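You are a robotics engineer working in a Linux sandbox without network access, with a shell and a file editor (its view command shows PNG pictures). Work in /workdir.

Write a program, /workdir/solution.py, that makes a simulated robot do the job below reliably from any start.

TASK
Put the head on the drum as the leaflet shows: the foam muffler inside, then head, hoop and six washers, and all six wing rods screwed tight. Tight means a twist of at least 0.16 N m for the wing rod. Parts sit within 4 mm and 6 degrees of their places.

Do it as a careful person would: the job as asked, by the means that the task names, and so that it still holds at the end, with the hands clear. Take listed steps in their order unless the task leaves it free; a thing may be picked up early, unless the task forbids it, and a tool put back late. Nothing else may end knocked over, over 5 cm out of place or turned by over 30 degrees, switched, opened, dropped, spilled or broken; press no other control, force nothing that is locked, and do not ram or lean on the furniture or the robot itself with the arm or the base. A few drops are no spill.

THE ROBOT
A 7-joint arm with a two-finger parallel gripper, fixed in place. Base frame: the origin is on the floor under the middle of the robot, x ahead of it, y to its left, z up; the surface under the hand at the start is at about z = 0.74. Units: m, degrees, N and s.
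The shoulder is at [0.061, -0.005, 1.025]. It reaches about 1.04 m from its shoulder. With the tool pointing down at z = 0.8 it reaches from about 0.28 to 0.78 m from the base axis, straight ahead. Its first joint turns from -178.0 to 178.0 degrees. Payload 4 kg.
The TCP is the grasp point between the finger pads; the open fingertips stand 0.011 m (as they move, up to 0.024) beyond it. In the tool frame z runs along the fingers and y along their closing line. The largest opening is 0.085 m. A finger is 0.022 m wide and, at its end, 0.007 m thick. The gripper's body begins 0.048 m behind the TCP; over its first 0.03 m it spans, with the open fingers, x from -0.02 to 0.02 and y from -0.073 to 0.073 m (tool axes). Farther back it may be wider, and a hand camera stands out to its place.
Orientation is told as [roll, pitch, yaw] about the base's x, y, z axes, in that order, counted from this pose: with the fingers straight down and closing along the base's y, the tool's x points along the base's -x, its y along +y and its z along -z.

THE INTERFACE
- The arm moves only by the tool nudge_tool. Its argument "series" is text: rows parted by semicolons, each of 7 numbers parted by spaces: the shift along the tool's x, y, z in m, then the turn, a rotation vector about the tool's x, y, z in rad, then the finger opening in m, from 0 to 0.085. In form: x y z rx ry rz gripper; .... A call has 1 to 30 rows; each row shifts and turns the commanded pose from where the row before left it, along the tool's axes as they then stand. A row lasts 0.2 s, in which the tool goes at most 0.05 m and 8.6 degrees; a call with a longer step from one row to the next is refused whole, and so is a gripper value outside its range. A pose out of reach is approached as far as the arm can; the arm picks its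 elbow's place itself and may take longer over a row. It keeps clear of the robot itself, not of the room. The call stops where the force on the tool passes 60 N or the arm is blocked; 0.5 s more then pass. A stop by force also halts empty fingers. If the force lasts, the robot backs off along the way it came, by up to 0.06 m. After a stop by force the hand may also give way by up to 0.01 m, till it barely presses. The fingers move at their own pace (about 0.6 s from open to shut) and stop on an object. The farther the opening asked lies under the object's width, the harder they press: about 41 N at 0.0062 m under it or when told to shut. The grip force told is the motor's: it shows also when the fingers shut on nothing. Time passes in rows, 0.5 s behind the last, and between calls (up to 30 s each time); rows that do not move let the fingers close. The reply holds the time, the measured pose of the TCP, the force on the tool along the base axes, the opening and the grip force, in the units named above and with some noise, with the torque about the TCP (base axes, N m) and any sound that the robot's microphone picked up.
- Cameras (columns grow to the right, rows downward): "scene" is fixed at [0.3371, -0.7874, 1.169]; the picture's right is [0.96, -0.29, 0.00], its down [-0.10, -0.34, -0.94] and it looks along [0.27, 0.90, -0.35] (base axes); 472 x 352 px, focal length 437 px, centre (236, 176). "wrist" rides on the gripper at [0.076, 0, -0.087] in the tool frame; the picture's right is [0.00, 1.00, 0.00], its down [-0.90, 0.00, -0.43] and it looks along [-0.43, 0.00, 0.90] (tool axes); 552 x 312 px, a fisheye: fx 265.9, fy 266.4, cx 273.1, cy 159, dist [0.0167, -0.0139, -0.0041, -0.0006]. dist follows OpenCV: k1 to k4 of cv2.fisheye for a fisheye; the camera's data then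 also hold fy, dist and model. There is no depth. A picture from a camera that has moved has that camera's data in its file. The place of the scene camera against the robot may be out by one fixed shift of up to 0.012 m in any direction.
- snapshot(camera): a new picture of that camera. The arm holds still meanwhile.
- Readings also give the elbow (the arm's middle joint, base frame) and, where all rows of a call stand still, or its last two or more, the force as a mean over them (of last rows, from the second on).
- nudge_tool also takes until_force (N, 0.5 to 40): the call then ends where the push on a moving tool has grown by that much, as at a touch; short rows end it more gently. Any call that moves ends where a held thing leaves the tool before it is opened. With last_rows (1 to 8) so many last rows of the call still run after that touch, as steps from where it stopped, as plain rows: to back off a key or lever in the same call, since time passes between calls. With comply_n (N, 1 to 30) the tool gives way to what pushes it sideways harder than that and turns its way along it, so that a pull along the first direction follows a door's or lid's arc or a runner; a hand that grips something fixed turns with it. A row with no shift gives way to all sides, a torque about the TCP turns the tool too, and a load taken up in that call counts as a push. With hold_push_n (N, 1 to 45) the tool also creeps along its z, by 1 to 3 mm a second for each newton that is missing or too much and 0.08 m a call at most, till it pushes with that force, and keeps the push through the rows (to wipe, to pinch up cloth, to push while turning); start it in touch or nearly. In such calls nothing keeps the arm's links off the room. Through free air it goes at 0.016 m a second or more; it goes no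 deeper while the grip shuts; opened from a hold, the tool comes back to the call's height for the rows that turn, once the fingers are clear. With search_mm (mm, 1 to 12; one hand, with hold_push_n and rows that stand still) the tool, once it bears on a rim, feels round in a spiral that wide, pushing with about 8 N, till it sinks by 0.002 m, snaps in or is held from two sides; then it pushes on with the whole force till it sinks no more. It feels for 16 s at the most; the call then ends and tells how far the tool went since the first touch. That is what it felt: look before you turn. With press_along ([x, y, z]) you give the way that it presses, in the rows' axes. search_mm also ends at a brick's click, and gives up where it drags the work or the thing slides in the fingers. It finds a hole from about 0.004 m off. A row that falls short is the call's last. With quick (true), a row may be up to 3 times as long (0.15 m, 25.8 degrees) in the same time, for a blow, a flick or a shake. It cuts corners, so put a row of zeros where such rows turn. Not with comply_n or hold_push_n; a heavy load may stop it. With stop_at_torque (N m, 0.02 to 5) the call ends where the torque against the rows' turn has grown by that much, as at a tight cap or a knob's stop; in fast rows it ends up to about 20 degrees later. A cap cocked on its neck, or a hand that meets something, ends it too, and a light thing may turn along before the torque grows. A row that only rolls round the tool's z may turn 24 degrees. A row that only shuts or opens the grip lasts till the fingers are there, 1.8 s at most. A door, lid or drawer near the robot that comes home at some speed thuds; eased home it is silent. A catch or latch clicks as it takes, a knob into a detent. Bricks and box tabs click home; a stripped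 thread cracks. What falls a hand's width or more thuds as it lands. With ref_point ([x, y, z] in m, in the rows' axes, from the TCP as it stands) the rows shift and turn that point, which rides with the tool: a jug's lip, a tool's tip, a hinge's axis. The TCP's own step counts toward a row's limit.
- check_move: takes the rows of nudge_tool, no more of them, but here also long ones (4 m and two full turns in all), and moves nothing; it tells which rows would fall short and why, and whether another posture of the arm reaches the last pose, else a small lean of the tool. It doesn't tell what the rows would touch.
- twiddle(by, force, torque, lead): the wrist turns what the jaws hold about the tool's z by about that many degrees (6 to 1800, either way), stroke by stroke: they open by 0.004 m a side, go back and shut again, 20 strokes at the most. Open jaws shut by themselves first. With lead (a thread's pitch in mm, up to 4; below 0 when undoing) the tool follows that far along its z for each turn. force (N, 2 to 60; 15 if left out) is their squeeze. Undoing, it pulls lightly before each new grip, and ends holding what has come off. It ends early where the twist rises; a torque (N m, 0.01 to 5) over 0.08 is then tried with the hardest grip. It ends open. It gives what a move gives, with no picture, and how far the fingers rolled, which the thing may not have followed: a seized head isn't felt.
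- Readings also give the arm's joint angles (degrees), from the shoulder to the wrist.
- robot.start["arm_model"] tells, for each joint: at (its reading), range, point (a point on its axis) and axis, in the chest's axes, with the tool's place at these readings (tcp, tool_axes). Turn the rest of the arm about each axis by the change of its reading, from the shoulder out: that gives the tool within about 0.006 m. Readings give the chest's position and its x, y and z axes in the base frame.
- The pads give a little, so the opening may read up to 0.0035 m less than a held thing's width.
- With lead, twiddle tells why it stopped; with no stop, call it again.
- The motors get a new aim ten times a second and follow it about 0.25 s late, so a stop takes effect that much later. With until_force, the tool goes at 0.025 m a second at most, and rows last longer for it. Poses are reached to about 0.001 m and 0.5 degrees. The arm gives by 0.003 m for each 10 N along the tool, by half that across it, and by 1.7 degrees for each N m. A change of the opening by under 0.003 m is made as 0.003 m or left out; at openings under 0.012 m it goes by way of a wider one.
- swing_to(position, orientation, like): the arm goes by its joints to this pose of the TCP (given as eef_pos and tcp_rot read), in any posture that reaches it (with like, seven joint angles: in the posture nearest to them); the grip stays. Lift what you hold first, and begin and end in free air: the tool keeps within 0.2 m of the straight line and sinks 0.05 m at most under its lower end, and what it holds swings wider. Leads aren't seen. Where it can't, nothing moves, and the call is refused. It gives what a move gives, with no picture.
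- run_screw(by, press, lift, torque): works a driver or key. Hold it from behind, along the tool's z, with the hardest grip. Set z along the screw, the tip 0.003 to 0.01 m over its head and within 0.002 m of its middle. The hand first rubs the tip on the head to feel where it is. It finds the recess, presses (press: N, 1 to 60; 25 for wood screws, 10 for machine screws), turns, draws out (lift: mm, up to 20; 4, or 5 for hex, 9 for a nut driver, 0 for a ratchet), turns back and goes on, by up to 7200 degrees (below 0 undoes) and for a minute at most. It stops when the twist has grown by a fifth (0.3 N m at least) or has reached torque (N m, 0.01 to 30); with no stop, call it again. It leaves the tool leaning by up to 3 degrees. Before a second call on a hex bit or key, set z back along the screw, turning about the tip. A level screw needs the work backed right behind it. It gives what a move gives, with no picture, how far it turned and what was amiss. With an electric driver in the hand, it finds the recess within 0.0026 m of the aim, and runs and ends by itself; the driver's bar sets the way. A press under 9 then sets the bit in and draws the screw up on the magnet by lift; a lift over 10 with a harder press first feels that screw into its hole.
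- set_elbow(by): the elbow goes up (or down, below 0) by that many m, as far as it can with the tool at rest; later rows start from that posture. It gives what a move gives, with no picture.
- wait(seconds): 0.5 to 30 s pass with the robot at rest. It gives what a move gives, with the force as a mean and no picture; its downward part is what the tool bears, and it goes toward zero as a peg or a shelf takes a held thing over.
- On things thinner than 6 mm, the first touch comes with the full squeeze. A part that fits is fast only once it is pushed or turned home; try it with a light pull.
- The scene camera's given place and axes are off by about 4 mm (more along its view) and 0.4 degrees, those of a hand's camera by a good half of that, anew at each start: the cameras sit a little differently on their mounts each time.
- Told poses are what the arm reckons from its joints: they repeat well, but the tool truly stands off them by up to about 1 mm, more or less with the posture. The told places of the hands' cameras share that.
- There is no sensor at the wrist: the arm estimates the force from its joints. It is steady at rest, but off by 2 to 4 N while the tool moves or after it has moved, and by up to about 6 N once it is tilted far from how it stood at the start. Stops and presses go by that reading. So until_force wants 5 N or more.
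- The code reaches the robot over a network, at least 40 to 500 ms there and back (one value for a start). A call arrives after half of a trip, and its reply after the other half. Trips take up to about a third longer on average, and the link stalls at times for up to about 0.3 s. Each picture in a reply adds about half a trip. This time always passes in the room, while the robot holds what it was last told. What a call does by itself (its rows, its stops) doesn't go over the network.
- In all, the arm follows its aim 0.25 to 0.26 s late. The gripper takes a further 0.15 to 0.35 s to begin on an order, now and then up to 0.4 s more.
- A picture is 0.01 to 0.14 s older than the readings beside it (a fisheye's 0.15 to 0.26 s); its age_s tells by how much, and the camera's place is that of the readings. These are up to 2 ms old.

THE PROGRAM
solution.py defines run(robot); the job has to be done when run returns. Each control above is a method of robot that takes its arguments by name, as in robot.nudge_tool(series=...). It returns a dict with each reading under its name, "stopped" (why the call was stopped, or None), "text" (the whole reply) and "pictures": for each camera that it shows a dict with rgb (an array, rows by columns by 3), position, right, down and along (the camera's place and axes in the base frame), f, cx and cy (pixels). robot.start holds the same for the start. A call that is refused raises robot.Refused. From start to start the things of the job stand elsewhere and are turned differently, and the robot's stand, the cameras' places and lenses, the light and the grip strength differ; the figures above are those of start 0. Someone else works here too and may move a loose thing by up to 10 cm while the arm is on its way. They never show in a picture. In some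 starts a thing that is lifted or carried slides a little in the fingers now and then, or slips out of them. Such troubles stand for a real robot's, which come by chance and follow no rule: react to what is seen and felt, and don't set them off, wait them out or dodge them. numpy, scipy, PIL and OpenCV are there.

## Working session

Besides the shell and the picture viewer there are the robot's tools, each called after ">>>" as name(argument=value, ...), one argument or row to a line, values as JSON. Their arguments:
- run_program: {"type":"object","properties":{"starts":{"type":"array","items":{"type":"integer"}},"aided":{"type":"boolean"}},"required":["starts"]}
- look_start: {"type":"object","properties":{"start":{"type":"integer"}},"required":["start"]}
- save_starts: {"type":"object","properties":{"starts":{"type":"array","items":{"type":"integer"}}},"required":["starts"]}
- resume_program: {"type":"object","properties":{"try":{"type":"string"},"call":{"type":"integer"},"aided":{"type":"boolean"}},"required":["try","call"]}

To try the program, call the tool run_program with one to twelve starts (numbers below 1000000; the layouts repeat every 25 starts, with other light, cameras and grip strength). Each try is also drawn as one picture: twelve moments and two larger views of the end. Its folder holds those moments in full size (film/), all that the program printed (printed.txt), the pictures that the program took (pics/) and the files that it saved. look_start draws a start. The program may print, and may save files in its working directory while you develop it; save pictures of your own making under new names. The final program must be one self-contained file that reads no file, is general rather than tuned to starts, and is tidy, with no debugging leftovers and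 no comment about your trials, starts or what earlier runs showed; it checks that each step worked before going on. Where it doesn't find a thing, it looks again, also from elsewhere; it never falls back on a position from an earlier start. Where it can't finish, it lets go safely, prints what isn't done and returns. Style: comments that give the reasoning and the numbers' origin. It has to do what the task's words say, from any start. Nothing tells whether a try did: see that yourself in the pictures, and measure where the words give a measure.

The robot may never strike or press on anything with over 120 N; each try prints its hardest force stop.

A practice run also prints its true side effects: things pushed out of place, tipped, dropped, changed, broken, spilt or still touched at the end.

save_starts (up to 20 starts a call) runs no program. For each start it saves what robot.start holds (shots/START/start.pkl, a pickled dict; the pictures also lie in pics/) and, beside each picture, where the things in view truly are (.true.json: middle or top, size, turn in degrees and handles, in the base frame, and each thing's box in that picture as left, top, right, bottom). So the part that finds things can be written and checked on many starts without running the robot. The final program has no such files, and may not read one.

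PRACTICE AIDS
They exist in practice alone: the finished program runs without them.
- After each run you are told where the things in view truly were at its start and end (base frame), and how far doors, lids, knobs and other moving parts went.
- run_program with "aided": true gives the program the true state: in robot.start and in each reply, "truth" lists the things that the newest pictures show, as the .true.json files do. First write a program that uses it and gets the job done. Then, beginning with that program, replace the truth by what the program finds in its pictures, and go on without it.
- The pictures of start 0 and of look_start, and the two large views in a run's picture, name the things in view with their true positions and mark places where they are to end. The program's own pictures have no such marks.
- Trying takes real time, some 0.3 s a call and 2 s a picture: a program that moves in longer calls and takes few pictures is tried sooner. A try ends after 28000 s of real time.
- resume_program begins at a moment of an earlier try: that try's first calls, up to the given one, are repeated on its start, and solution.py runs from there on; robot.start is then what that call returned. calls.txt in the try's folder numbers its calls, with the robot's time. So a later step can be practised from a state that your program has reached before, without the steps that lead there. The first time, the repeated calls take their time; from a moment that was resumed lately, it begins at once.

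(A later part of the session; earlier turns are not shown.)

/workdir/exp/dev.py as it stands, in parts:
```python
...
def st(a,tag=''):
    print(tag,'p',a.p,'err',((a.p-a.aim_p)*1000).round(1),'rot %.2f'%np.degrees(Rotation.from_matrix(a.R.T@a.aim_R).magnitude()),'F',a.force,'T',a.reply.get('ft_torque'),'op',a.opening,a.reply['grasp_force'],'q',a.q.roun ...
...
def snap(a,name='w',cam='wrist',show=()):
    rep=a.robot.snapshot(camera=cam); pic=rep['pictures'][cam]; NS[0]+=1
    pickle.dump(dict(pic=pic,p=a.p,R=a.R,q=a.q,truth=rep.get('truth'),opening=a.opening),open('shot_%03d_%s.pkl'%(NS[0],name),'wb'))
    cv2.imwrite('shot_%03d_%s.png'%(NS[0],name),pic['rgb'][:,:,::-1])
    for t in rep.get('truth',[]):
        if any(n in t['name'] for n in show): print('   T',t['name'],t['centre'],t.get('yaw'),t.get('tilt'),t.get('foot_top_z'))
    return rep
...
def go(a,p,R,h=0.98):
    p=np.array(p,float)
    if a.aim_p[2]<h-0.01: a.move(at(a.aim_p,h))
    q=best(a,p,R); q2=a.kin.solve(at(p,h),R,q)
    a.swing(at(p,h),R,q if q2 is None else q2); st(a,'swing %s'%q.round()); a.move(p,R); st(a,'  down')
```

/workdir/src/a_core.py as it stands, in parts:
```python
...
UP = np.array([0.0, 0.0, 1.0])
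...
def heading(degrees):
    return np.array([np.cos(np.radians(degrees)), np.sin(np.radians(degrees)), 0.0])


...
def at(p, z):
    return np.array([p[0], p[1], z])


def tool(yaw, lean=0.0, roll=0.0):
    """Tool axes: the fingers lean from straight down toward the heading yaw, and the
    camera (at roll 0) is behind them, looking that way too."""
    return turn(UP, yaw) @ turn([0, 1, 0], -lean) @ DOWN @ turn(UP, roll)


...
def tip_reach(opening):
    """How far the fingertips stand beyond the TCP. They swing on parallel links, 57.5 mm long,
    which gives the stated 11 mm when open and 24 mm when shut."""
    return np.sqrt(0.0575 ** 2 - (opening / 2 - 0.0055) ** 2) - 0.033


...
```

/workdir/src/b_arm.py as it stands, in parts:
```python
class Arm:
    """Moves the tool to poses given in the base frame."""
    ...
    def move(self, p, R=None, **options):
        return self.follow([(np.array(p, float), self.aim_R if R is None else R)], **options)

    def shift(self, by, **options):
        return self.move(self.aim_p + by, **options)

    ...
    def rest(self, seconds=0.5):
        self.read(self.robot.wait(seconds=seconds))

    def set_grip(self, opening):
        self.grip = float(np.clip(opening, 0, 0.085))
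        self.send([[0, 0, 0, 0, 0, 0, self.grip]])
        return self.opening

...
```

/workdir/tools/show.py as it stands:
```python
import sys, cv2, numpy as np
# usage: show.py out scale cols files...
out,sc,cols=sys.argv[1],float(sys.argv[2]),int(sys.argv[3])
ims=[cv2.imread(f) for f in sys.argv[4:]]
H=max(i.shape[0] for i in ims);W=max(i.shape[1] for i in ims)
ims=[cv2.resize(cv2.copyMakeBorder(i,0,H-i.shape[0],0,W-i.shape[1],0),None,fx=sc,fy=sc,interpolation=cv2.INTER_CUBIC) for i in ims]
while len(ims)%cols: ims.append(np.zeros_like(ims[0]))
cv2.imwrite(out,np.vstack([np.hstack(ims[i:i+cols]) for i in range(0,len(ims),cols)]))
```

View /workdir/view/a.png

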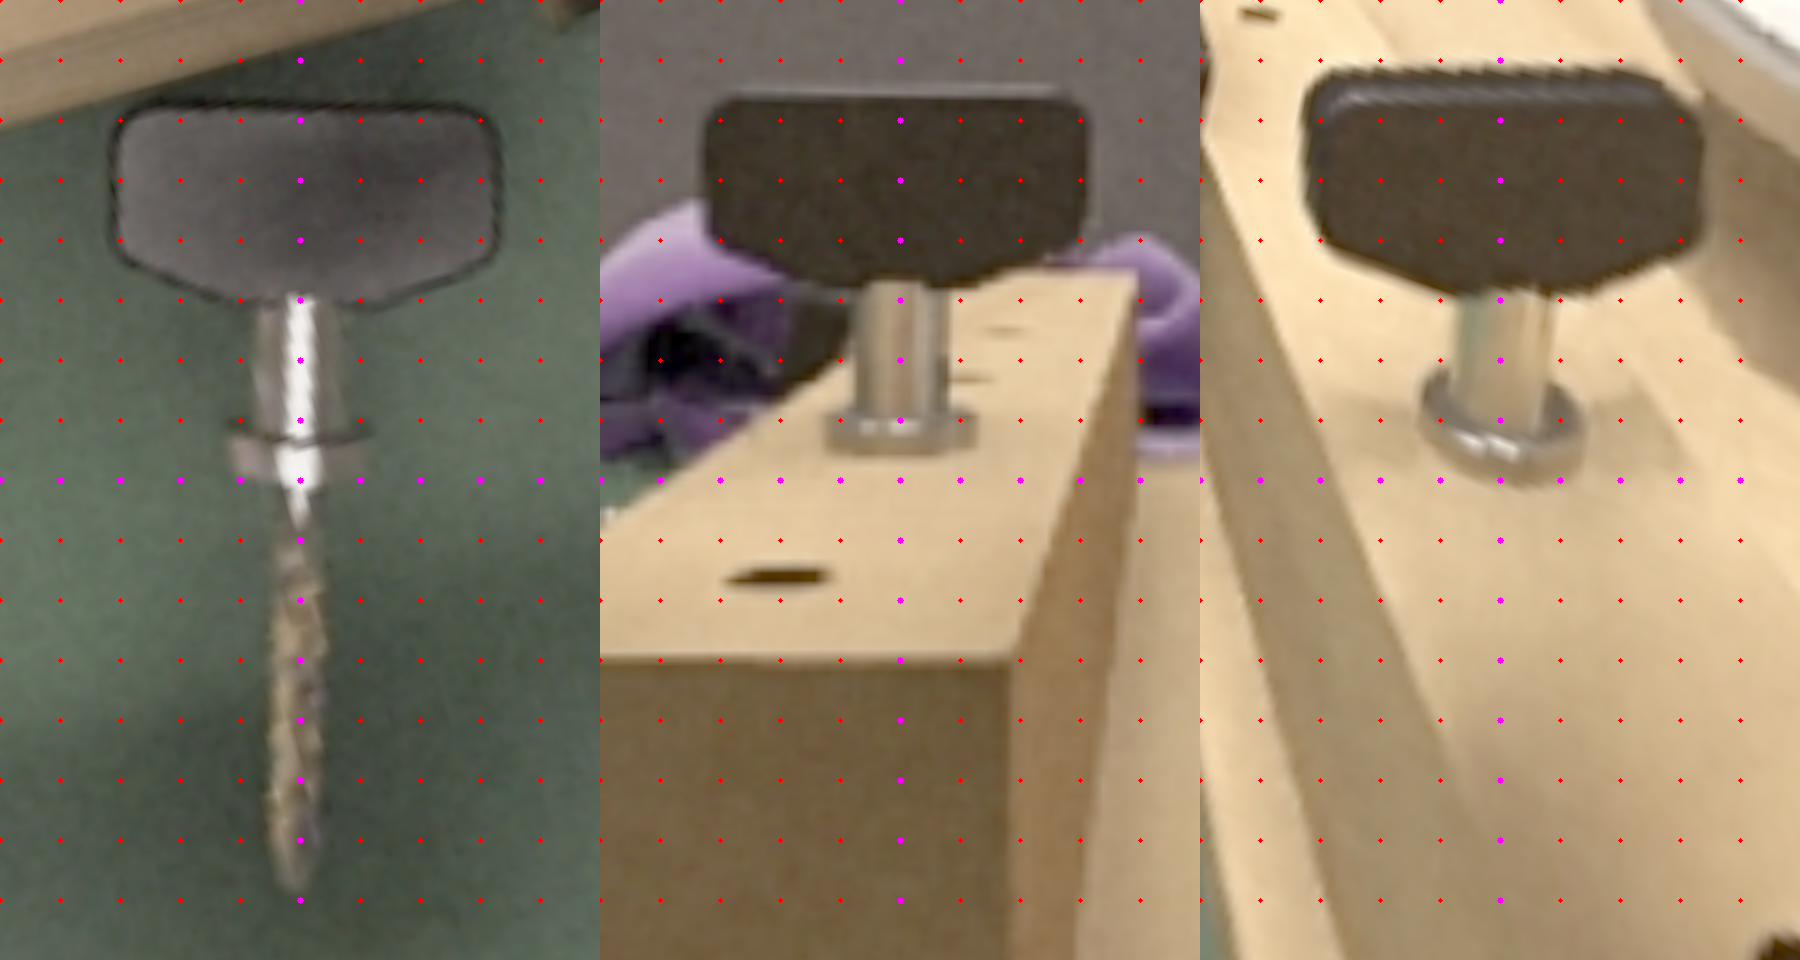

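```bash
cd /workdir
cat > exp/e6.py <<'E'
def head_pose(c,z,az,phi,roll,t=0.004,w=0.018):
    # c centre, z ring bottom, az: heading of the fingers
    R=tool(az,90-phi,roll); A=at(c,z)-0.107*heading(az)
    n=np.sin(np.radians(phi))*heading(az)+np.cos(np.radians(phi))*UP
    return A+n*w/2+R[:,2]*(t-tip_reach(w)),R
def run(robot):
    a=Arm(robot); D=np.array([0.743,0.065,0]); E=np.array([0.73,0.36,0])
    R=tool(5,20,180)
    go(a,np.array([0.507,-0.07,0.783])-R[:,2]*0.008,R)
    a.set_grip(0.05); st(a,'foam'); a.set_grip(0.044); st(a,'foam'); 
    a.shift(UP*0.115); snap(a,show=['muff'])
    a.shift(D-[0.507,-0.07,0]); st(a); snap(a,show=['muff'])
    a.shift(-UP*0.08); st(a);a.shift(-UP*0.012,until_force=5); st(a); snap(a,show=['muff'])
    a.set_grip(0.075); a.shift(UP*0.09); snap(a,show=['muff'])
    a.set_grip(0.036)
    phi=32; az=58
    p,R=head_pose(E,0.787,az,phi,90)
    go(a,p-R[:,2]*0.03,R); snap(a,show=['head'])
    a.move(p,step=0.01); st(a); snap(a,show=['head'])
    a.set_grip(0); st(a,'shut'); snap(a,show=['head'])
    a.shift(UP*0.06,step=0.01); st(a,'lift'); snap(a,show=['head']); a.rest(5); st(a); snap(a,cam='scene',show=['head'])
    p,R=head_pose(D,0.8165,30,phi,90)
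    a.move(p+UP*0.03,R,step=0.02,twist=3); st(a,'over'); snap(a,show=['head']); snap(a,cam='scene',show=['head'])
    a.move(p,step=0.005); st(a,'down'); snap(a,show=['head','shell'])
    a.set_grip(0.03); st(a); a.shift(-R[:,2]*0.03); a.shift(UP*0.08); snap(a,show=['head','shell']); snap(a,cam='scene',show=['head','shell'])
E
cat src/a_core.py src/b_arm.py exp/dev.py exp/e6.py > solution.py; cat > tools/p.sh <<'E'
#!/bin/bash
# compact printed.txt
sed -E 's/ T \[[^]]*\]//; s/ q \[[^]]*\]//; s/ +/ /g' /workdir/runs/$1/printed.txt | cut -c1-${2:-200}
E
chmod +x tools/p.sh
```

```text
(no output)
```

>>> run_program(
  starts=[0],
  aided=true,
)

```text
start 0: the program ran to its end; ended at 61 s after 37 calls; force stops 0; side effects: none; picture: runs/010_start0/film.png
truly, at the start (base frame, m): drum head middle [0.73, 0.36, 0.794], turned -90.0 degrees; foam muffler middle [0.507, -0.07, 0.77], turned 41.0 degrees; sleeve washer middle [0.566, -0.115, 0.773], turned -90.0 degrees; drum hoop middle [0.733, -0.23, 0.769], turned -90.0 degrees; sleeve washer middle [0.566, -0.16, 0.773], turned -90.0 degrees; sleeve washer middle [0.566, -0.25, 0.773], turned -90.0 degrees; sleeve washer middle [0.566, -0.205, 0.773], turned -90.0 degrees; sleeve washer middle [0.566, -0.295, 0.773], turned -90.0 degrees; sleeve washer middle [0.566, -0.34, 0.773], turned -90.0 degrees; wing rod middle [0.507, 0.319, 0.747], turned -74.0 degrees; wing rod middle [0.488, 0.46, 0.747], turned 39.0 degrees; wing rod middle [0.46, 0.469, 0.75], turned 120.0 degrees; wing rod middle [0.527, 0.202, 0.748], turned 19.0 degrees; wing rod middle [0.543, 0.356, 0.772], turned -91.0 degrees; wing rod middle [0.566, 0.282, 0.79], turned 0.0 degrees; drum shell middle [0.743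, 0.065, 0.791], turned -90.0 degrees
truly, at the end (base frame, m): drum head middle [0.74, 0.247, 0.822], turned -98.0 degrees; foam muffler middle [0.744, 0.065, 0.796], turned 41.0 degrees; sleeve washer middle [0.566, -0.115, 0.773], turned -90.0 degrees; drum hoop middle [0.733, -0.23, 0.769], turned -90.0 degrees; sleeve washer middle [0.566, -0.16, 0.773], turned -90.0 degrees; sleeve washer middle [0.566, -0.25, 0.773], turned -90.0 degrees; sleeve washer middle [0.566, -0.205, 0.773], turned -90.0 degrees; sleeve washer middle [0.566, -0.295, 0.773], turned -90.0 degrees; sleeve washer middle [0.566, -0.34, 0.773], turned -90.0 degrees; wing rod middle [0.507, 0.319, 0.747], turned -74.0 degrees; wing rod middle [0.488, 0.46, 0.747], turned 39.0 degrees; wing rod middle [0.46, 0.469, 0.75], turned 120.0 degrees; wing rod middle [0.527, 0.202, 0.748], turned 19.0 degrees; wing rod middle [0.543, 0.356, 0.772], turned -91.0 degrees; wing rod middle [0.566, 0.282, 0.79], turned 0.0 degrees; drum shell middle [0.743, 0.065, 0.791], turned -90.0 degrees
tool changed by as much as was aske 
   T foam muffler [0.744, 0.065, 0.796] 41.0 0 [0.766, 0.827]
   T foam muffler [0.744, 0.065, 0.796] 41.0 0 [0.766, 0.827]
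swing [  2.  53.  -0. 105.  71. -48.  65.] p [0.6532 0.2373 0.9798] err [ 0.   0.2 -0.2] rot 0.10 F [-2.3 -0.5  1.7] T [-0.17, -0.41, -0.26] op 0.0355 0.0 q [  2.  34.   0. 102.  92. -45.  36.] t 37.1  
  down p [0.6536 0.2372 0.8212] err [ 0.4  0.1 -0.1] rot 0.22 F [-1.9 -1.4  1.1] T [-0.02, -0.31, -0.03] op 0.0355 0.0 q [  0.  54.  -2. 105.  72. -47.  66.] t 38.5  
   T drum head [0.73, 0.36, 0.794] -90.0 0 [0.787, 0.8]
 p [0.667  0.2589 0.8054] err [ 0.3  0.3 -0. ] rot 0.24 F [-2.2 -1.7  1.9] T [-0.05, -0.32, 0.09] op 0.0355 0.0 q [  2.  56.  -3. 101.  70. -45.  66.] t 39.9  
   T drum head [0.73, 0.36, 0.794] -90.0 0 [0.787, 0.8]
shut p [0.6671 0.259  0.806 ] err [0.4 0.4 0.6] rot 0.36 F [-2.1 -1.6  2.4] T [0.05, -0.32, 0.05] op 0.0167 41.1 q [  2.  56.  -3. 101.  70. -45.  66.] t 41.3  
   T drum head [0.73, 0.36, 0.794] -90.0 0 [0.786, 0.802]
lift p [0.6659 0.2584 0.8657] err [-0.8 -0.2  0.3] rot 0.14 F [-2.5 -1.5  0.6] T [0.09, -0.18, -0.21] op 0.0144 40.6 q [  2.  48.  -4. 102.  76. -43.  56.] t 43.2  
   T drum head [0.728, 0.358, 0.823] -89.0 18 [0.772, 0.874]
 p [0.666  0.2586 0.8657] err [-0.7 -0.   0.3] rot 0.14 F [-2.5 -1.5  0.5] T [0.12, -0.19, -0.24] op 0.0144 41.0 q [  2.  49.  -4. 102.  76. -43.  56.] t 49.0  
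   T drum head [0.728, 0.358, 0.822] -89.0 18 [0.771, 0.874]
over p [0.6519 0.1169 0.8656] err [0. 0. 0.] rot 0.00 F [-2.7 -1.6  0.7] T [0.15, -0.01, -0.19] op 0.0 32.7 q [ -7.  44.   2. 115.  65. -48.  68.] t 51.1 STOP stopped in row 8: the held thing left the tool; the commanded pose is  
   T drum head [0.74, 0.246, 0.822] -99.0 9 [0.797, 0.847]
   T drum head [0.74, 0.246, 0.822] -99.0 9 [0.797, 0.847]
down p [0.6417 0.0136 0.8453] err [ 2.2  8.4 10.4] rot 2.05 F [-4.5  7.3 17.6] T [0.2, -0.13, 0.26] op 0.0 33.1 q [-20.  50.   5. 111.  79. -58.  67.] t 56.9  
   T drum head [0.74, 0.247, 0.822] -98.0 9 [0.797, 0.847]
   T drum shell [0.743, 0.065, 0.791] -90.0 0 [0.754, 0.829]
 p [0.6415 0.0127 0.8462] err [ 2.   7.5 11.3] rot 2.32 F [-3.3 -2.1  3.3] T [-0.21, -0.04, -0.17] op 0.0308 0.0 q [-21.  50.   5. 111.  78. -58.  68.] t 58.6  
   T drum head [0.74, 0.247, 0.822] -98.0 9 [0.797, 0.847]
   T drum shell [0.743, 0.065, 0.791] -90.0 0 [0.754, 0.829]
   T drum head [0.74, 0.247, 0.822] -98.0 9 [0.797, 0.847]
   T drum shell [0.743, 0.065, 0.791] -90.0 0 [0.754, 0.829]
```

```bash
cd /workdir; tools/p.sh 010_start0 | head -12; P=runs/010_start0; python3 tools/show.py view/a.png 1 3 $P/shot_00[1-9]*.png
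```

```text
swing [-13. 34. 0. 125. 109. -7. -92.] p [ 0.5047 -0.0697 0.9802] err [0.4 0.5 0.2] rot 0.22 F [-1.5 -1.1 0.1] op 0.0851 0.1 t 11.4 
 down p [ 0.5042 -0.0703 0.7908] err [-0.1 -0.1 0.3] rot 0.28 F [-0.4 1.4 1.2] op 0.0851 0.0 t 13.0 
foam p [ 0.5039 -0.0702 0.7916] err [-0.4 0. 1.1] rot 0.22 F [-0.3 0.4 0.4] op 0.0441 0.1 t 14.8 
foam p [ 0.5037 -0.0704 0.7911] err [-0.6 -0.2 0.6] rot 0.28 F [-1.4 0.4 2.4] op 0.0452 3.8 t 15.8 
 T foam muffler [0.507, -0.07, 0.885] 41.0 0 [0.854, 0.915]
 p [0.7397 0.0654 0.905 ] err [-0.6 0.6 -0.5] rot 0.36 F [-0.6 -1. -0.2] op 0.0452 3.2 t 19.1 
 T foam muffler [0.743, 0.066, 0.884] 41.0 0 [0.854, 0.915]
 p [0.7397 0.0641 0.8249] err [-0.6 -0.7 -0.6] rot 0.22 F [0.1 0.3 0. ] op 0.0452 3.4 t 20.3 
 p [0.7399 0.0643 0.8168] err [0. 0. 0.] rot 0.00 F [-1.5 -0.9 0.9] op 0.0452 3.3 t 21.6 STOP stopped in row 1: the force on the tool changed by as much as was aske 
 T foam muffler [0.744, 0.065, 0.796] 41.0 0 [0.766, 0.827]
 T foam muffler [0.744, 0.065, 0.796] 41.0 0 [0.766, 0.827]
swing [ 2. 53. -0. 105. 71. -48. 65.] p [0.6532 0.2373 0.9798] err [ 0. 0.2 -0.2] rot 0.10 F [-2.3 -0.5 1.7] op 0.0355 0.0 t 37.1 
```

View /workdir/view/a.png

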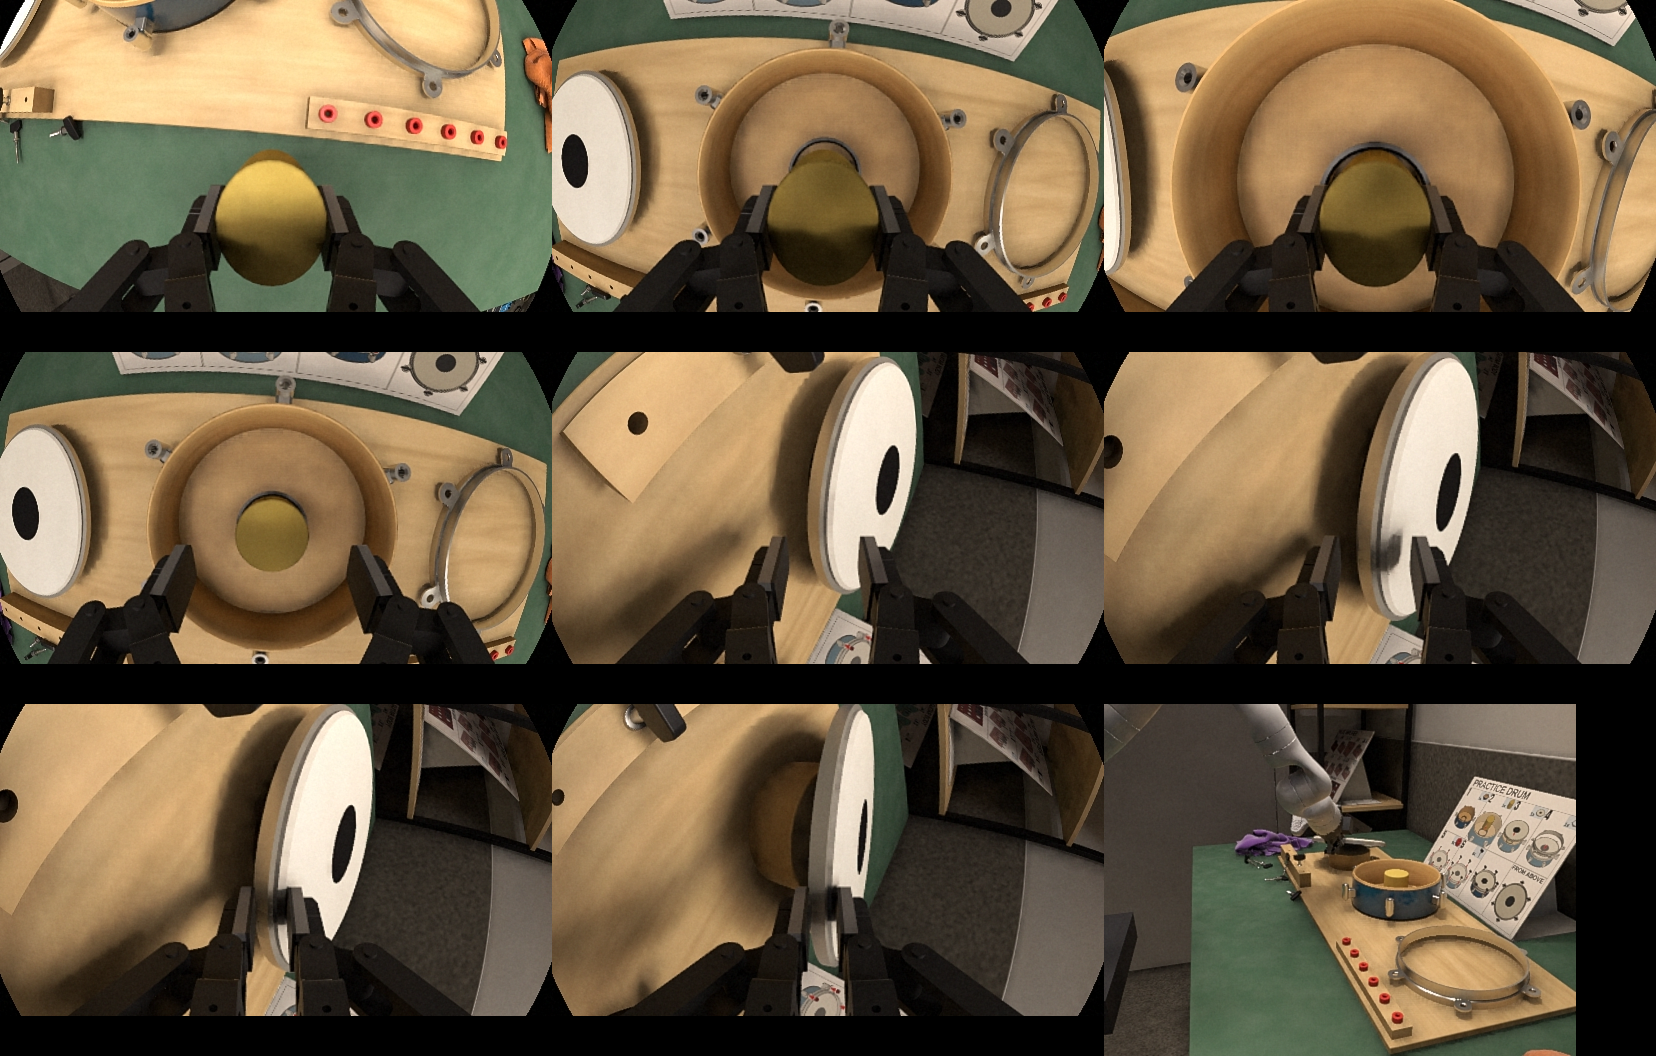

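```bash
cd /workdir; cat >> exp/dev.py <<'E'
def variant(tag):
    import os
    for k in range(100):
        try:
            os.close(os.open('/workdir/runs/var_%s_%d'%(tag,k),os.O_CREAT|os.O_EXCL)); return k
        except FileExistsError: pass
def head_pose(c,z,az,phi,roll,t=0.004,w=0.018):
    R=tool(az,90-phi,roll); A=at(c,z)-0.107*heading(az)
    n=np.sin(np.radians(phi))*heading(az)+np.cos(np.radians(phi))*UP
    return A+n*w/2+R[:,2]*(t-tip_reach(w)),R
E
cat > exp/e7.py <<'E'
def run(robot):
    a=Arm(robot); D=np.array([0.743,0.065,0]); E=np.array([0.73,0.36,0])
    k=variant('e7')
    phi,t,w=[(22,0.020,0.021),(22,0.002,0.015),(22,0.010,0.018),(22,0.032,0.026)][k%4]; print('VAR',phi,t)
    a.grip=0.036; az=58
    p,R=head_pose(E,0.787,az,phi,90,t,w)
    a.move(at(a.p,0.98)); 
    go(a,p-R[:,2]*(0.012+t),R)
    a.move(p,step=0.01); st(a)
    a.set_grip(0); st(a,'shut'); snap(a,show=['head'])
    a.shift(UP*0.05,step=0.01); st(a,'lift'); snap(a,show=['head'])
    a.shift(UP*0.10,step=0.01); st(a,'lift'); snap(a,show=['head']); a.rest(5); st(a); snap(a,cam='scene',show=['head'])
    a.move(a.aim_p,tool(az,90,90),twist=3); st(a,'level'); snap(a,show=['head']); a.rest(10); snap(a,cam='scene',show=['head'])
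E
cat src/a_core.py src/b_arm.py exp/dev.py exp/e7.py > solution.py
```

```text
(no output)
```

>>> run_program(
  starts=[0,25,50,75],
  aided=true,
)

```text
start 0: the program ran to its end; ended at 34 s after 16 calls; force stops 0; side effects: tom head is still touched; picture: runs/011_start0/film.png
truly, at the start (base frame, m): drum head middle [0.73, 0.36, 0.794], turned -90.0 degrees; foam muffler middle [0.507, -0.07, 0.77], turned 41.0 degrees; sleeve washer middle [0.566, -0.115, 0.773], turned -90.0 degrees; drum hoop middle [0.733, -0.23, 0.769], turned -90.0 degrees; sleeve washer middle [0.566, -0.16, 0.773], turned -90.0 degrees; sleeve washer middle [0.566, -0.25, 0.773], turned -90.0 degrees; sleeve washer middle [0.566, -0.205, 0.773], turned -90.0 degrees; sleeve washer middle [0.566, -0.295, 0.773], turned -90.0 degrees; sleeve washer middle [0.566, -0.34, 0.773], turned -90.0 degrees; wing rod middle [0.507, 0.319, 0.747], turned -74.0 degrees; wing rod middle [0.488, 0.46, 0.747], turned 39.0 degrees; wing rod middle [0.46, 0.469, 0.75], turned 120.0 degrees; wing rod middle [0.527, 0.202, 0.748], turned 19.0 degrees; wing rod middle [0.543, 0.356, 0.772], turned -91.0 degrees; wing rod middle [0.566, 0.282, 0.79], turned 0.0 degrees; drum shell middle [0.743, 0.065, 0.791], turned -90.0 degrees
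truly, at the end (base frame, m): drum head middle [0.729, 0.358, 0.937], turned -90.0 degrees; foam muffler middle [0.507, -0.07, 0.77], turned 41.0 degrees; sleeve washer middle [0.566, -0.115, 0.773], turned -90.0 degrees; drum hoop middle [0.733, -0.23, 0.769], turned -90.0 degrees; sleeve washer middle [0.566, -0.16, 0.773], turned -90.0 degrees; sleeve washer middle [0.566, -0.25, 0.773], turned -90.0 degrees; sleeve washer middle [0.566, -0.205, 0.773], turned -90.0 degrees; sleeve washer middle [0.566, -0.295, 0.773], turned -90.0 degrees; sleeve washer middle [0.566, -0.34, 0.773], turned -90.0 degrees; wing rod middle [0.507, 0.319, 0.747], turned -74.0 degrees; wing rod middle [0.488, 0.46, 0.747], turned 39.0 degrees; wing rod middle [0.46, 0.469, 0.75], turned 120.0 degrees; wing rod middle [0.527, 0.202, 0.748], turned 19.0 degrees; wing rod middle [0.543, 0.356, 0.772], turned -91.0 degrees; wing rod middle [0.566, 0.282, 0.79], turned 0.0 degrees; drum work board middle [0.708, 0.065, 0.769], turned -90.0 degrees
VAR 22 0.032
swing [   0.   60.   -0.  105. -116.   61. -104.] p [0.658  0.2447 0.9799] err [-0.2 -0.4 -0.1] rot 0.10 F [-3.6 -1.   2.4] T [-0.27, -0.18, -0.3] op 0.0355 0.0 q [  -0.   39.   -0.  106. -103.   54. -127.] t 6.1  
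  down p [0.6587 0.2448 0.813 ] err [ 0.5 -0.3  0.5] rot 0.32 F [-3.  -1.6  1.6] T [0.06, -0.09, -0.34] op 0.0355 0.0 q [  -1.   61.   -1.  105. -116.   60. -104.] t 7.5  
 p [0.6804 0.2801 0.7961] err [0.6 0.4 0. ] rot 0.17 F [-3.  -2.4  1.4] T [0.01, -0.29, -0.19] op 0.0355 0.0 q [   2.   64.   -3.   99. -118.   57. -105.] t 9.1  
shut p [0.6818 0.2814 0.8045] err [2.  1.7 8.4] rot 2.81 F [-3.6 -1.9  9.5] T [1.09, -0.85, -0.14] op 0.0243 38.7 q [   2.   64.   -3.   99. -119.   59. -104.] t 10.3  
   T drum head [0.731, 0.361, 0.797] -90.0 3 [0.782, 0.812]
lift p [0.6815 0.2827 0.8507] err [1.7 3.  4.6] rot 1.81 F [-1.2  0.7  5.4] T [0.35, -0.66, -0.22] op 0.0156 36.5 q [   2.   58.   -3.  101. -117.   56. -109.] t 12.3  
   T drum head [0.727, 0.356, 0.817] -88.0 21 [0.759, 0.876]
lift p [0.6799 0.2798 0.9456] err [ 0.1  0.1 -0.5] rot 0.14 F [-3.2 -1.4  1.2] T [-0.21, -0.22, -0.33] op 0.0163 36.4 q [   2.   45.   -4.  102. -108.   50. -124.] t 15.0  
   T drum head [0.723, 0.349, 0.903] -87.0 27 [0.83, 0.976]
 p [0.68   0.28   0.9455] err [ 0.2  0.3 -0.6] rot 0.14 F [-3.5 -1.3  1.1] T [-0.22, -0.24, -0.32] op 0.0163 35.9 q [   2.   45.   -4.  102. -108.   50. -124.] t 20.8  
   T drum head [0.723, 0.349, 0.903] -87.0 27 [0.83, 0.976]
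level p [0.6801 0.28   0.9461] err [0.3 0.3 0. ] rot 0.10 F [-3.4 -2.4  1.5] T [-0.26, -0.05, -0.3] op 0.0163 35.8 q [  -4.   59.   -9.  103. -120.   74. -102.] t 23.2  
   T drum head [0.729, 0.357, 0.937] -90.0 5 [0.917, 0.957]
   T drum head [0.729, 0.358, 0.937] -90.0 5 [0.917, 0.957]

start 25: the program ran to its end; ended at 34 s after 16 calls; force stops 0; side effects: tom head is still touched; picture: runs/011_start25/film.png
truly, at the start (base frame, m): drum head middle [0.73, 0.36, 0.794], turned -90.0 degrees; foam muffler middle [0.507, -0.07, 0.77], turned 41.0 degrees; sleeve washer middle [0.566, -0.115, 0.773], turned -90.0 degrees; drum hoop middle [0.733, -0.23, 0.769], turned -90.0 degrees; sleeve washer middle [0.566, -0.16, 0.773], turned -90.0 degrees; sleeve washer middle [0.566, -0.25, 0.773], turned -90.0 degrees; sleeve washer middle [0.566, -0.205, 0.773], turned -90.0 degrees; sleeve washer middle [0.566, -0.295, 0.773], turned -90.0 degrees; sleeve washer middle [0.566, -0.34, 0.773], turned -90.0 degrees; wing rod middle [0.506, 0.319, 0.747], turned -73.0 degrees; wing rod middle [0.488, 0.46, 0.747], turned 39.0 degrees; wing rod middle [0.46, 0.469, 0.75], turned 120.0 degrees; wing rod middle [0.527, 0.203, 0.748], turned 19.0 degrees; wing rod middle [0.543, 0.356, 0.772], turned -91.0 degrees; wing rod middle [0.566, 0.282, 0.79], turned 0.0 degrees; drum shell middle [0.743, 0.065, 0.791], turned -90.0 degrees
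truly, at the end (base frame, m): drum head middle [0.732, 0.363, 0.943], turned -90.0 degrees; foam muffler middle [0.507, -0.07, 0.77], turned 41.0 degrees; sleeve washer middle [0.566, -0.115, 0.773], turned -90.0 degrees; drum hoop middle [0.733, -0.23, 0.769], turned -90.0 degrees; sleeve washer middle [0.566, -0.16, 0.773], turned -90.0 degrees; sleeve washer middle [0.566, -0.25, 0.773], turned -90.0 degrees; sleeve washer middle [0.566, -0.205, 0.773], turned -90.0 degrees; sleeve washer middle [0.566, -0.295, 0.773], turned -90.0 degrees; sleeve washer middle [0.566, -0.34, 0.773], turned -90.0 degrees; wing rod middle [0.506, 0.319, 0.747], turned -73.0 degrees; wing rod middle [0.488, 0.46, 0.747], turned 39.0 degrees; wing rod middle [0.46, 0.469, 0.75], turned 120.0 degrees; wing rod middle [0.527, 0.203, 0.748], turned 19.0 degrees; wing rod middle [0.543, 0.356, 0.772], turned -91.0 degrees; wing rod middle [0.566, 0.282, 0.79], turned 0.0 degrees; drum work board middle [0.708, 0.065, 0.769], turned -90.0 degrees
VAR 22 0.02
swing [  -0.   61.   -0.  105. -116.   61. -104.] p [0.6573 0.2443 0.9805] err [-0.3  0.2  0.5] rot 0.14 F [-0.6  0.9 -2.2] T [0.12, -0.31, -0.15] op 0.0364 0.0 q [  -1.   39.   -1.  106. -103.   53. -127.] t 6.0  
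  down p [0.6583 0.244  0.8107] err [ 0.7 -0.1  0.4] rot 0.22 F [-1.2  0.3 -2. ] T [0.15, -0.15, -0.04] op 0.0364 0.1 q [  -1.   61.   -2.  105. -116.   60. -103.] t 7.4  
 p [0.6735 0.2697 0.7982] err [ 0.2  0.5 -0.1] rot 0.17 F [-1.8  0.4 -2. ] T [0.26, -0.23, -0.11] op 0.0364 0.1 q [   2.   63.   -2.  101. -118.   58. -104.] t 8.8  
shut p [0.6738 0.2695 0.8008] err [0.5 0.3 2.5] rot 0.85 F [-1.6  0.1  0. ] T [0.77, -0.51, -0.14] op 0.0206 31.4 q [   1.   63.   -2.  101. -118.   59. -104.] t 10.0  
   T drum head [0.731, 0.361, 0.795] -90.0 1 [0.786, 0.803]
lift p [0.6734 0.2702 0.8494] err [0.1 1.  1.1] rot 0.55 F [-0.8 -0.2 -2.5] T [1.0, -0.48, -0.15] op 0.014 31.7 q [   1.   57.   -3.  103. -115.   56. -109.] t 12.0  
   T drum head [0.728, 0.358, 0.814] -88.0 19 [0.76, 0.867]
lift p [0.6732 0.2696 0.9485] err [-0.1  0.4  0.2] rot 0.17 F [-1.5  0.3 -3.6] T [0.36, -0.43, -0.16] op 0.0133 31.8 q [   1.   44.   -3.  103. -107.   51. -123.] t 14.7  
   T drum head [0.726, 0.355, 0.904] -87.0 25 [0.836, 0.971]
 p [0.6731 0.2695 0.948 ] err [-0.2  0.3 -0.3] rot 0.14 F [-1.5  0.3 -3.5] T [0.36, -0.42, -0.15] op 0.0133 31.8 q [   1.   44.   -3.  103. -107.   51. -123.] t 20.5  
   T drum head [0.726, 0.354, 0.903] -87.0 25 [0.835, 0.971]
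level p [0.6736 0.27   0.9481] err [ 0.3  0.8 -0.2] rot 0.14 F [ 0.4 -1.7 -2.8] T [0.24, -0.11, 0.21] op 0.0133 31.9 q [  -5.   59.   -9.  105. -119.   75. -101.] t 22.8  
   T drum head [0.732, 0.363, 0.944] -90.0 3 [0.93, 0.957]
   T drum head [0.732, 0.363, 0.943] -90.0 3 [0.928, 0.958]

start 50: the program ran to its end; ended at 34 s after 16 calls; force stops 0; side effects: tom head is still touched; picture: runs/011_start50/film.png
truly, at the start (base frame, m): drum head middle [0.73, 0.36, 0.794], turned -90.0 degrees; foam muffler middle [0.507, -0.07, 0.77], turned 41.0 degrees; sleeve washer middle [0.566, -0.115, 0.773], turned -90.0 degrees; drum hoop middle [0.733, -0.23, 0.769], turned -90.0 degrees; sleeve washer middle [0.566, -0.16, 0.773], turned -90.0 degrees; sleeve washer middle [0.566, -0.25, 0.773], turned -90.0 degrees; sleeve washer middle [0.566, -0.205, 0.773], turned -90.0 degrees; sleeve washer middle [0.566, -0.295, 0.773], turned -90.0 degrees; sleeve washer middle [0.566, -0.34, 0.773], turned -90.0 degrees; wing rod middle [0.507, 0.319, 0.747], turned -74.0 degrees; wing rod middle [0.488, 0.46, 0.747], turned 39.0 degrees; wing rod middle [0.46, 0.469, 0.75], turned 120.0 degrees; wing rod middle [0.527, 0.202, 0.748], turned 19.0 degrees; wing rod middle [0.543, 0.356, 0.772], turned -91.0 degrees; wing rod middle [0.566, 0.282, 0.79], turned 0.0 degrees; drum work board middle [0.708, 0.065, 0.769], turned -90.0 degrees
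truly, at the end (base frame, m): drum head middle [0.732, 0.363, 0.949], turned -90.0 degrees; foam muffler middle [0.507, -0.07, 0.77], turned 41.0 degrees; sleeve washer middle [0.566, -0.115, 0.773], turned -90.0 degrees; drum hoop middle [0.733, -0.23, 0.769], turned -90.0 degrees; sleeve washer middle [0.566, -0.16, 0.773], turned -90.0 degrees; sleeve washer middle [0.566, -0.25, 0.773], turned -90.0 degrees; sleeve washer middle [0.566, -0.205, 0.773], turned -90.0 degrees; sleeve washer middle [0.566, -0.295, 0.773], turned -90.0 degrees; sleeve washer middle [0.566, -0.34, 0.773], turned -90.0 degrees; wing rod middle [0.507, 0.319, 0.747], turned -74.0 degrees; wing rod middle [0.488, 0.46, 0.747], turned 39.0 degrees; wing rod middle [0.46, 0.469, 0.75], turned 120.0 degrees; wing rod middle [0.527, 0.202, 0.748], turned 19.0 degrees; wing rod middle [0.543, 0.356, 0.772], turned -91.0 degrees; wing rod middle [0.566, 0.282, 0.79], turned 0.0 degrees; drum work board middle [0.708, 0.065, 0.769], turned -90.0 degrees
VAR 22 0.01
swing [  -0.   61.   -0.  105. -116.   61. -104.] p [0.657  0.243  0.9799] err [-0.2 -0.5 -0.1] rot 0.37 F [ 1.8 -0.1  0.8] T [-0.21, 0.03, 0.06] op 0.0364 0.0 q [  -1.   39.   -1.  106. -103.   53. -127.] t 6.2  
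  down p [0.6576 0.2439 0.8092] err [0.4 0.4 0.2] rot 0.10 F [-0.6  1.5  1.1] T [-0.32, 0.06, 0.0] op 0.0364 0.1 q [  -1.   61.   -2.  105. -116.   60. -103.] t 7.6  
 p [0.6683 0.2608 0.8002] err [ 0.3 -0.  -0.5] rot 0.14 F [-0.6  1.2  1. ] T [-0.33, 0.09, -0.03] op 0.0364 0.0 q [   1.   62.   -2.  102. -117.   59. -104.] t 8.8  
shut p [0.6684 0.2607 0.8018] err [ 0.4 -0.1  1.1] rot 0.32 F [-0.6  1.7  2. ] T [-0.12, -0.06, -0.1] op 0.0172 28.7 q [   1.   62.   -2.  102. -117.   59. -104.] t 10.0  
   T drum head [0.731, 0.36, 0.794] -90.0 0 [0.786, 0.802]
lift p [0.6679 0.2608 0.8501] err [-0.1 -0.  -0.6] rot 0.14 F [2.4 1.7 0.1] T [-0.13, 0.25, 0.02] op 0.014 29.2 q [   0.   56.   -2.  104. -115.   56. -109.] t 11.9  
   T drum head [0.729, 0.358, 0.813] -89.0 18 [0.762, 0.864]
lift p [0.6678 0.2609 0.9508] err [-0.2  0.1  0.1] rot 0.00 F [ 2.4  1.  -0.5] T [-0.21, 0.16, 0.17] op 0.0136 28.9 q [   0.   43.   -3.  104. -107.   52. -123.] t 14.7  
   T drum head [0.727, 0.356, 0.906] -88.0 22 [0.845, 0.967]
 p [0.6678 0.2609 0.9508] err [-0.2  0.1  0.1] rot 0.00 F [ 2.5  1.  -0.8] T [-0.18, 0.14, 0.18] op 0.0136 29.1 q [   0.   43.   -3.  104. -107.   52. -123.] t 20.4  
   T drum head [0.727, 0.356, 0.906] -88.0 22 [0.844, 0.967]
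level p [0.6682 0.2606 0.9506] err [ 0.2 -0.2 -0.1] rot 0.14 F [ 1.5  0.3 -0.7] T [-0.04, 0.05, 0.23] op 0.0136 28.6 q [  -6.   58.   -8.  106. -118.   76. -101.] t 22.7  
   T drum head [0.732, 0.363, 0.949] -90.0 1 [0.941, 0.958]
   T drum head [0.732, 0.363, 0.949] -90.0 1 [0.939, 0.958]

start 75: the program ran to its end; ended at 35 s after 16 calls; force stops 0; side effects: none; picture: runs/011_start75/film.png
truly, at the start (base frame, m): drum head middle [0.73, 0.36, 0.794], turned -90.0 degrees; foam muffler middle [0.507, -0.07, 0.77], turned 41.0 degrees; sleeve washer middle [0.566, -0.115, 0.773], turned -90.0 degrees; drum hoop middle [0.733, -0.23, 0.769], turned -90.0 degrees; sleeve washer middle [0.566, -0.16, 0.773], turned -90.0 degrees; sleeve washer middle [0.566, -0.25, 0.773], turned -90.0 degrees; sleeve washer middle [0.566, -0.205, 0.773], turned -90.0 degrees; sleeve washer middle [0.566, -0.295, 0.773], turned -90.0 degrees; sleeve washer middle [0.566, -0.34, 0.773], turned -90.0 degrees; wing rod middle [0.507, 0.319, 0.747], turned -74.0 degrees; wing rod middle [0.488, 0.46, 0.747], turned 39.0 degrees; wing rod middle [0.46, 0.469, 0.75], turned 120.0 degrees; wing rod middle [0.527, 0.202, 0.748], turned 19.0 degrees; wing rod middle [0.543, 0.356, 0.772], turned -91.0 degrees; wing rod middle [0.566, 0.282, 0.79], turned 0.0 degrees
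truly, at the end (base frame, m): drum head middle [0.737, 0.372, 0.794], turned -89.0 degrees; foam muffler middle [0.507, -0.07, 0.77], turned 41.0 degrees; sleeve washer middle [0.566, -0.115, 0.773], turned -90.0 degrees; drum hoop middle [0.733, -0.23, 0.769], turned -90.0 degrees; sleeve washer middle [0.566, -0.16, 0.773], turned -90.0 degrees; sleeve washer middle [0.566, -0.25, 0.773], turned -90.0 degrees; sleeve washer middle [0.566, -0.205, 0.773], turned -90.0 degrees; sleeve washer middle [0.566, -0.295, 0.773], turned -90.0 degrees; sleeve washer middle [0.566, -0.34, 0.773], turned -90.0 degrees; wing rod middle [0.46, 0.469, 0.75], turned 120.0 degrees; wing rod middle [0.527, 0.202, 0.748], turned 19.0 degrees; wing rod middle [0.543, 0.356, 0.772], turned -91.0 degrees; wing rod middle [0.566, 0.282, 0.79], turned 0.0 degrees; drum work board middle [0.708, 0.065, 0.769], turned -90.0 degrees; drum shell middle [0.743, 0.065, 0.791], turned -90.0 degrees; drum leaflet middle [0.996, 0.052, 0.873], turned -91.0 degrees
VAR 22 0.002
swing [ -0.  61.  -0. 105.  64. -61.  76.] p [0.6573 0.2428 0.9796] err [ 0.4 -0.2 -0.4] rot 0.25 F [ 3.2  0.4 -3.9] T [0.37, 0.51, 0.18] op 0.0356 0.0 q [ -0.  39.  -0. 106.  77. -54.  53.] t 8.1  
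  down p [0.6571 0.2425 0.8074] err [ 0.2 -0.5 -0.2] rot 0.10 F [ 2.4  1.1 -2.9] T [0.04, 0.45, 0.06] op 0.0356 0.1 q [ -0.  61.   0. 105.  64. -61.  76.] t 9.6  
 p [0.6638 0.254  0.8022] err [ 0.1  0.  -0.2] rot 0.22 F [ 2.4  1.5 -4.4] T [0.18, 0.22, 0.12] op 0.0356 0.0 q [  1.  62.  -0. 103.  63. -60.  76.] t 10.6  
shut p [0.6637 0.254  0.8024] err [-0.  0.  0.] rot 0.14 F [ 2.6  1.9 -3.9] T [0.23, 0.22, 0.05] op 0.0124 41.4 q [  1.  62.  -0. 103.  63. -60.  76.] t 12.0  
   T drum head [0.736, 0.372, 0.8] -89.0 5 [0.781, 0.819]
lift p [0.6634 0.2536 0.8041] err [0. 0. 0.] rot 0.00 F [ 2.6  0.7 -3.9] T [0.19, 0.44, -0.02] op 0.0 33.5 q [  1.  62.  -0. 103.  63. -60.  76.] t 12.8 STOP stopped in row 1: the held thing left the tool; the commanded pose is  
   T drum head [0.737, 0.372, 0.794] -89.0 0 [0.787, 0.8]
lift p [0.6631 0.2535 0.9047] err [-0.3 -0.1  0.6] rot 0.10 F [ 1.2  1.8 -4.5] T [0.24, 0.33, -0.32] op 0.0 33.7 q [  0.  48.  -1. 106.  70. -55.  64.] t 15.6  
   T drum head [0.737, 0.372, 0.794] -89.0 0 [0.787, 0.8]
 p [0.6632 0.2536 0.9043] err [-0.2  0.   0.2] rot 0.10 F [ 1.2  1.8 -4.7] T [0.24, 0.33, -0.33] op 0.0 33.6 q [  0.  48.  -1. 106.  70. -55.  64.] t 21.5  
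   T drum head [0.737, 0.372, 0.794] -89.0 0 [0.787, 0.8]
level p [0.6636 0.2539 0.9045] err [0.2 0.3 0.4] rot 0.22 F [ 2.3  2.9 -3.6] T [0.24, 0.46, -0.08] op 0.0 33.7 q [ -6.  64.  -7. 105.  62. -79.  83.] t 23.9  
   T drum head [0.737, 0.372, 0.794] -89.0 0 [0.787, 0.8]
   T drum head [0.737, 0.372, 0.794] -89.0 0 [0.787, 0.8]
```

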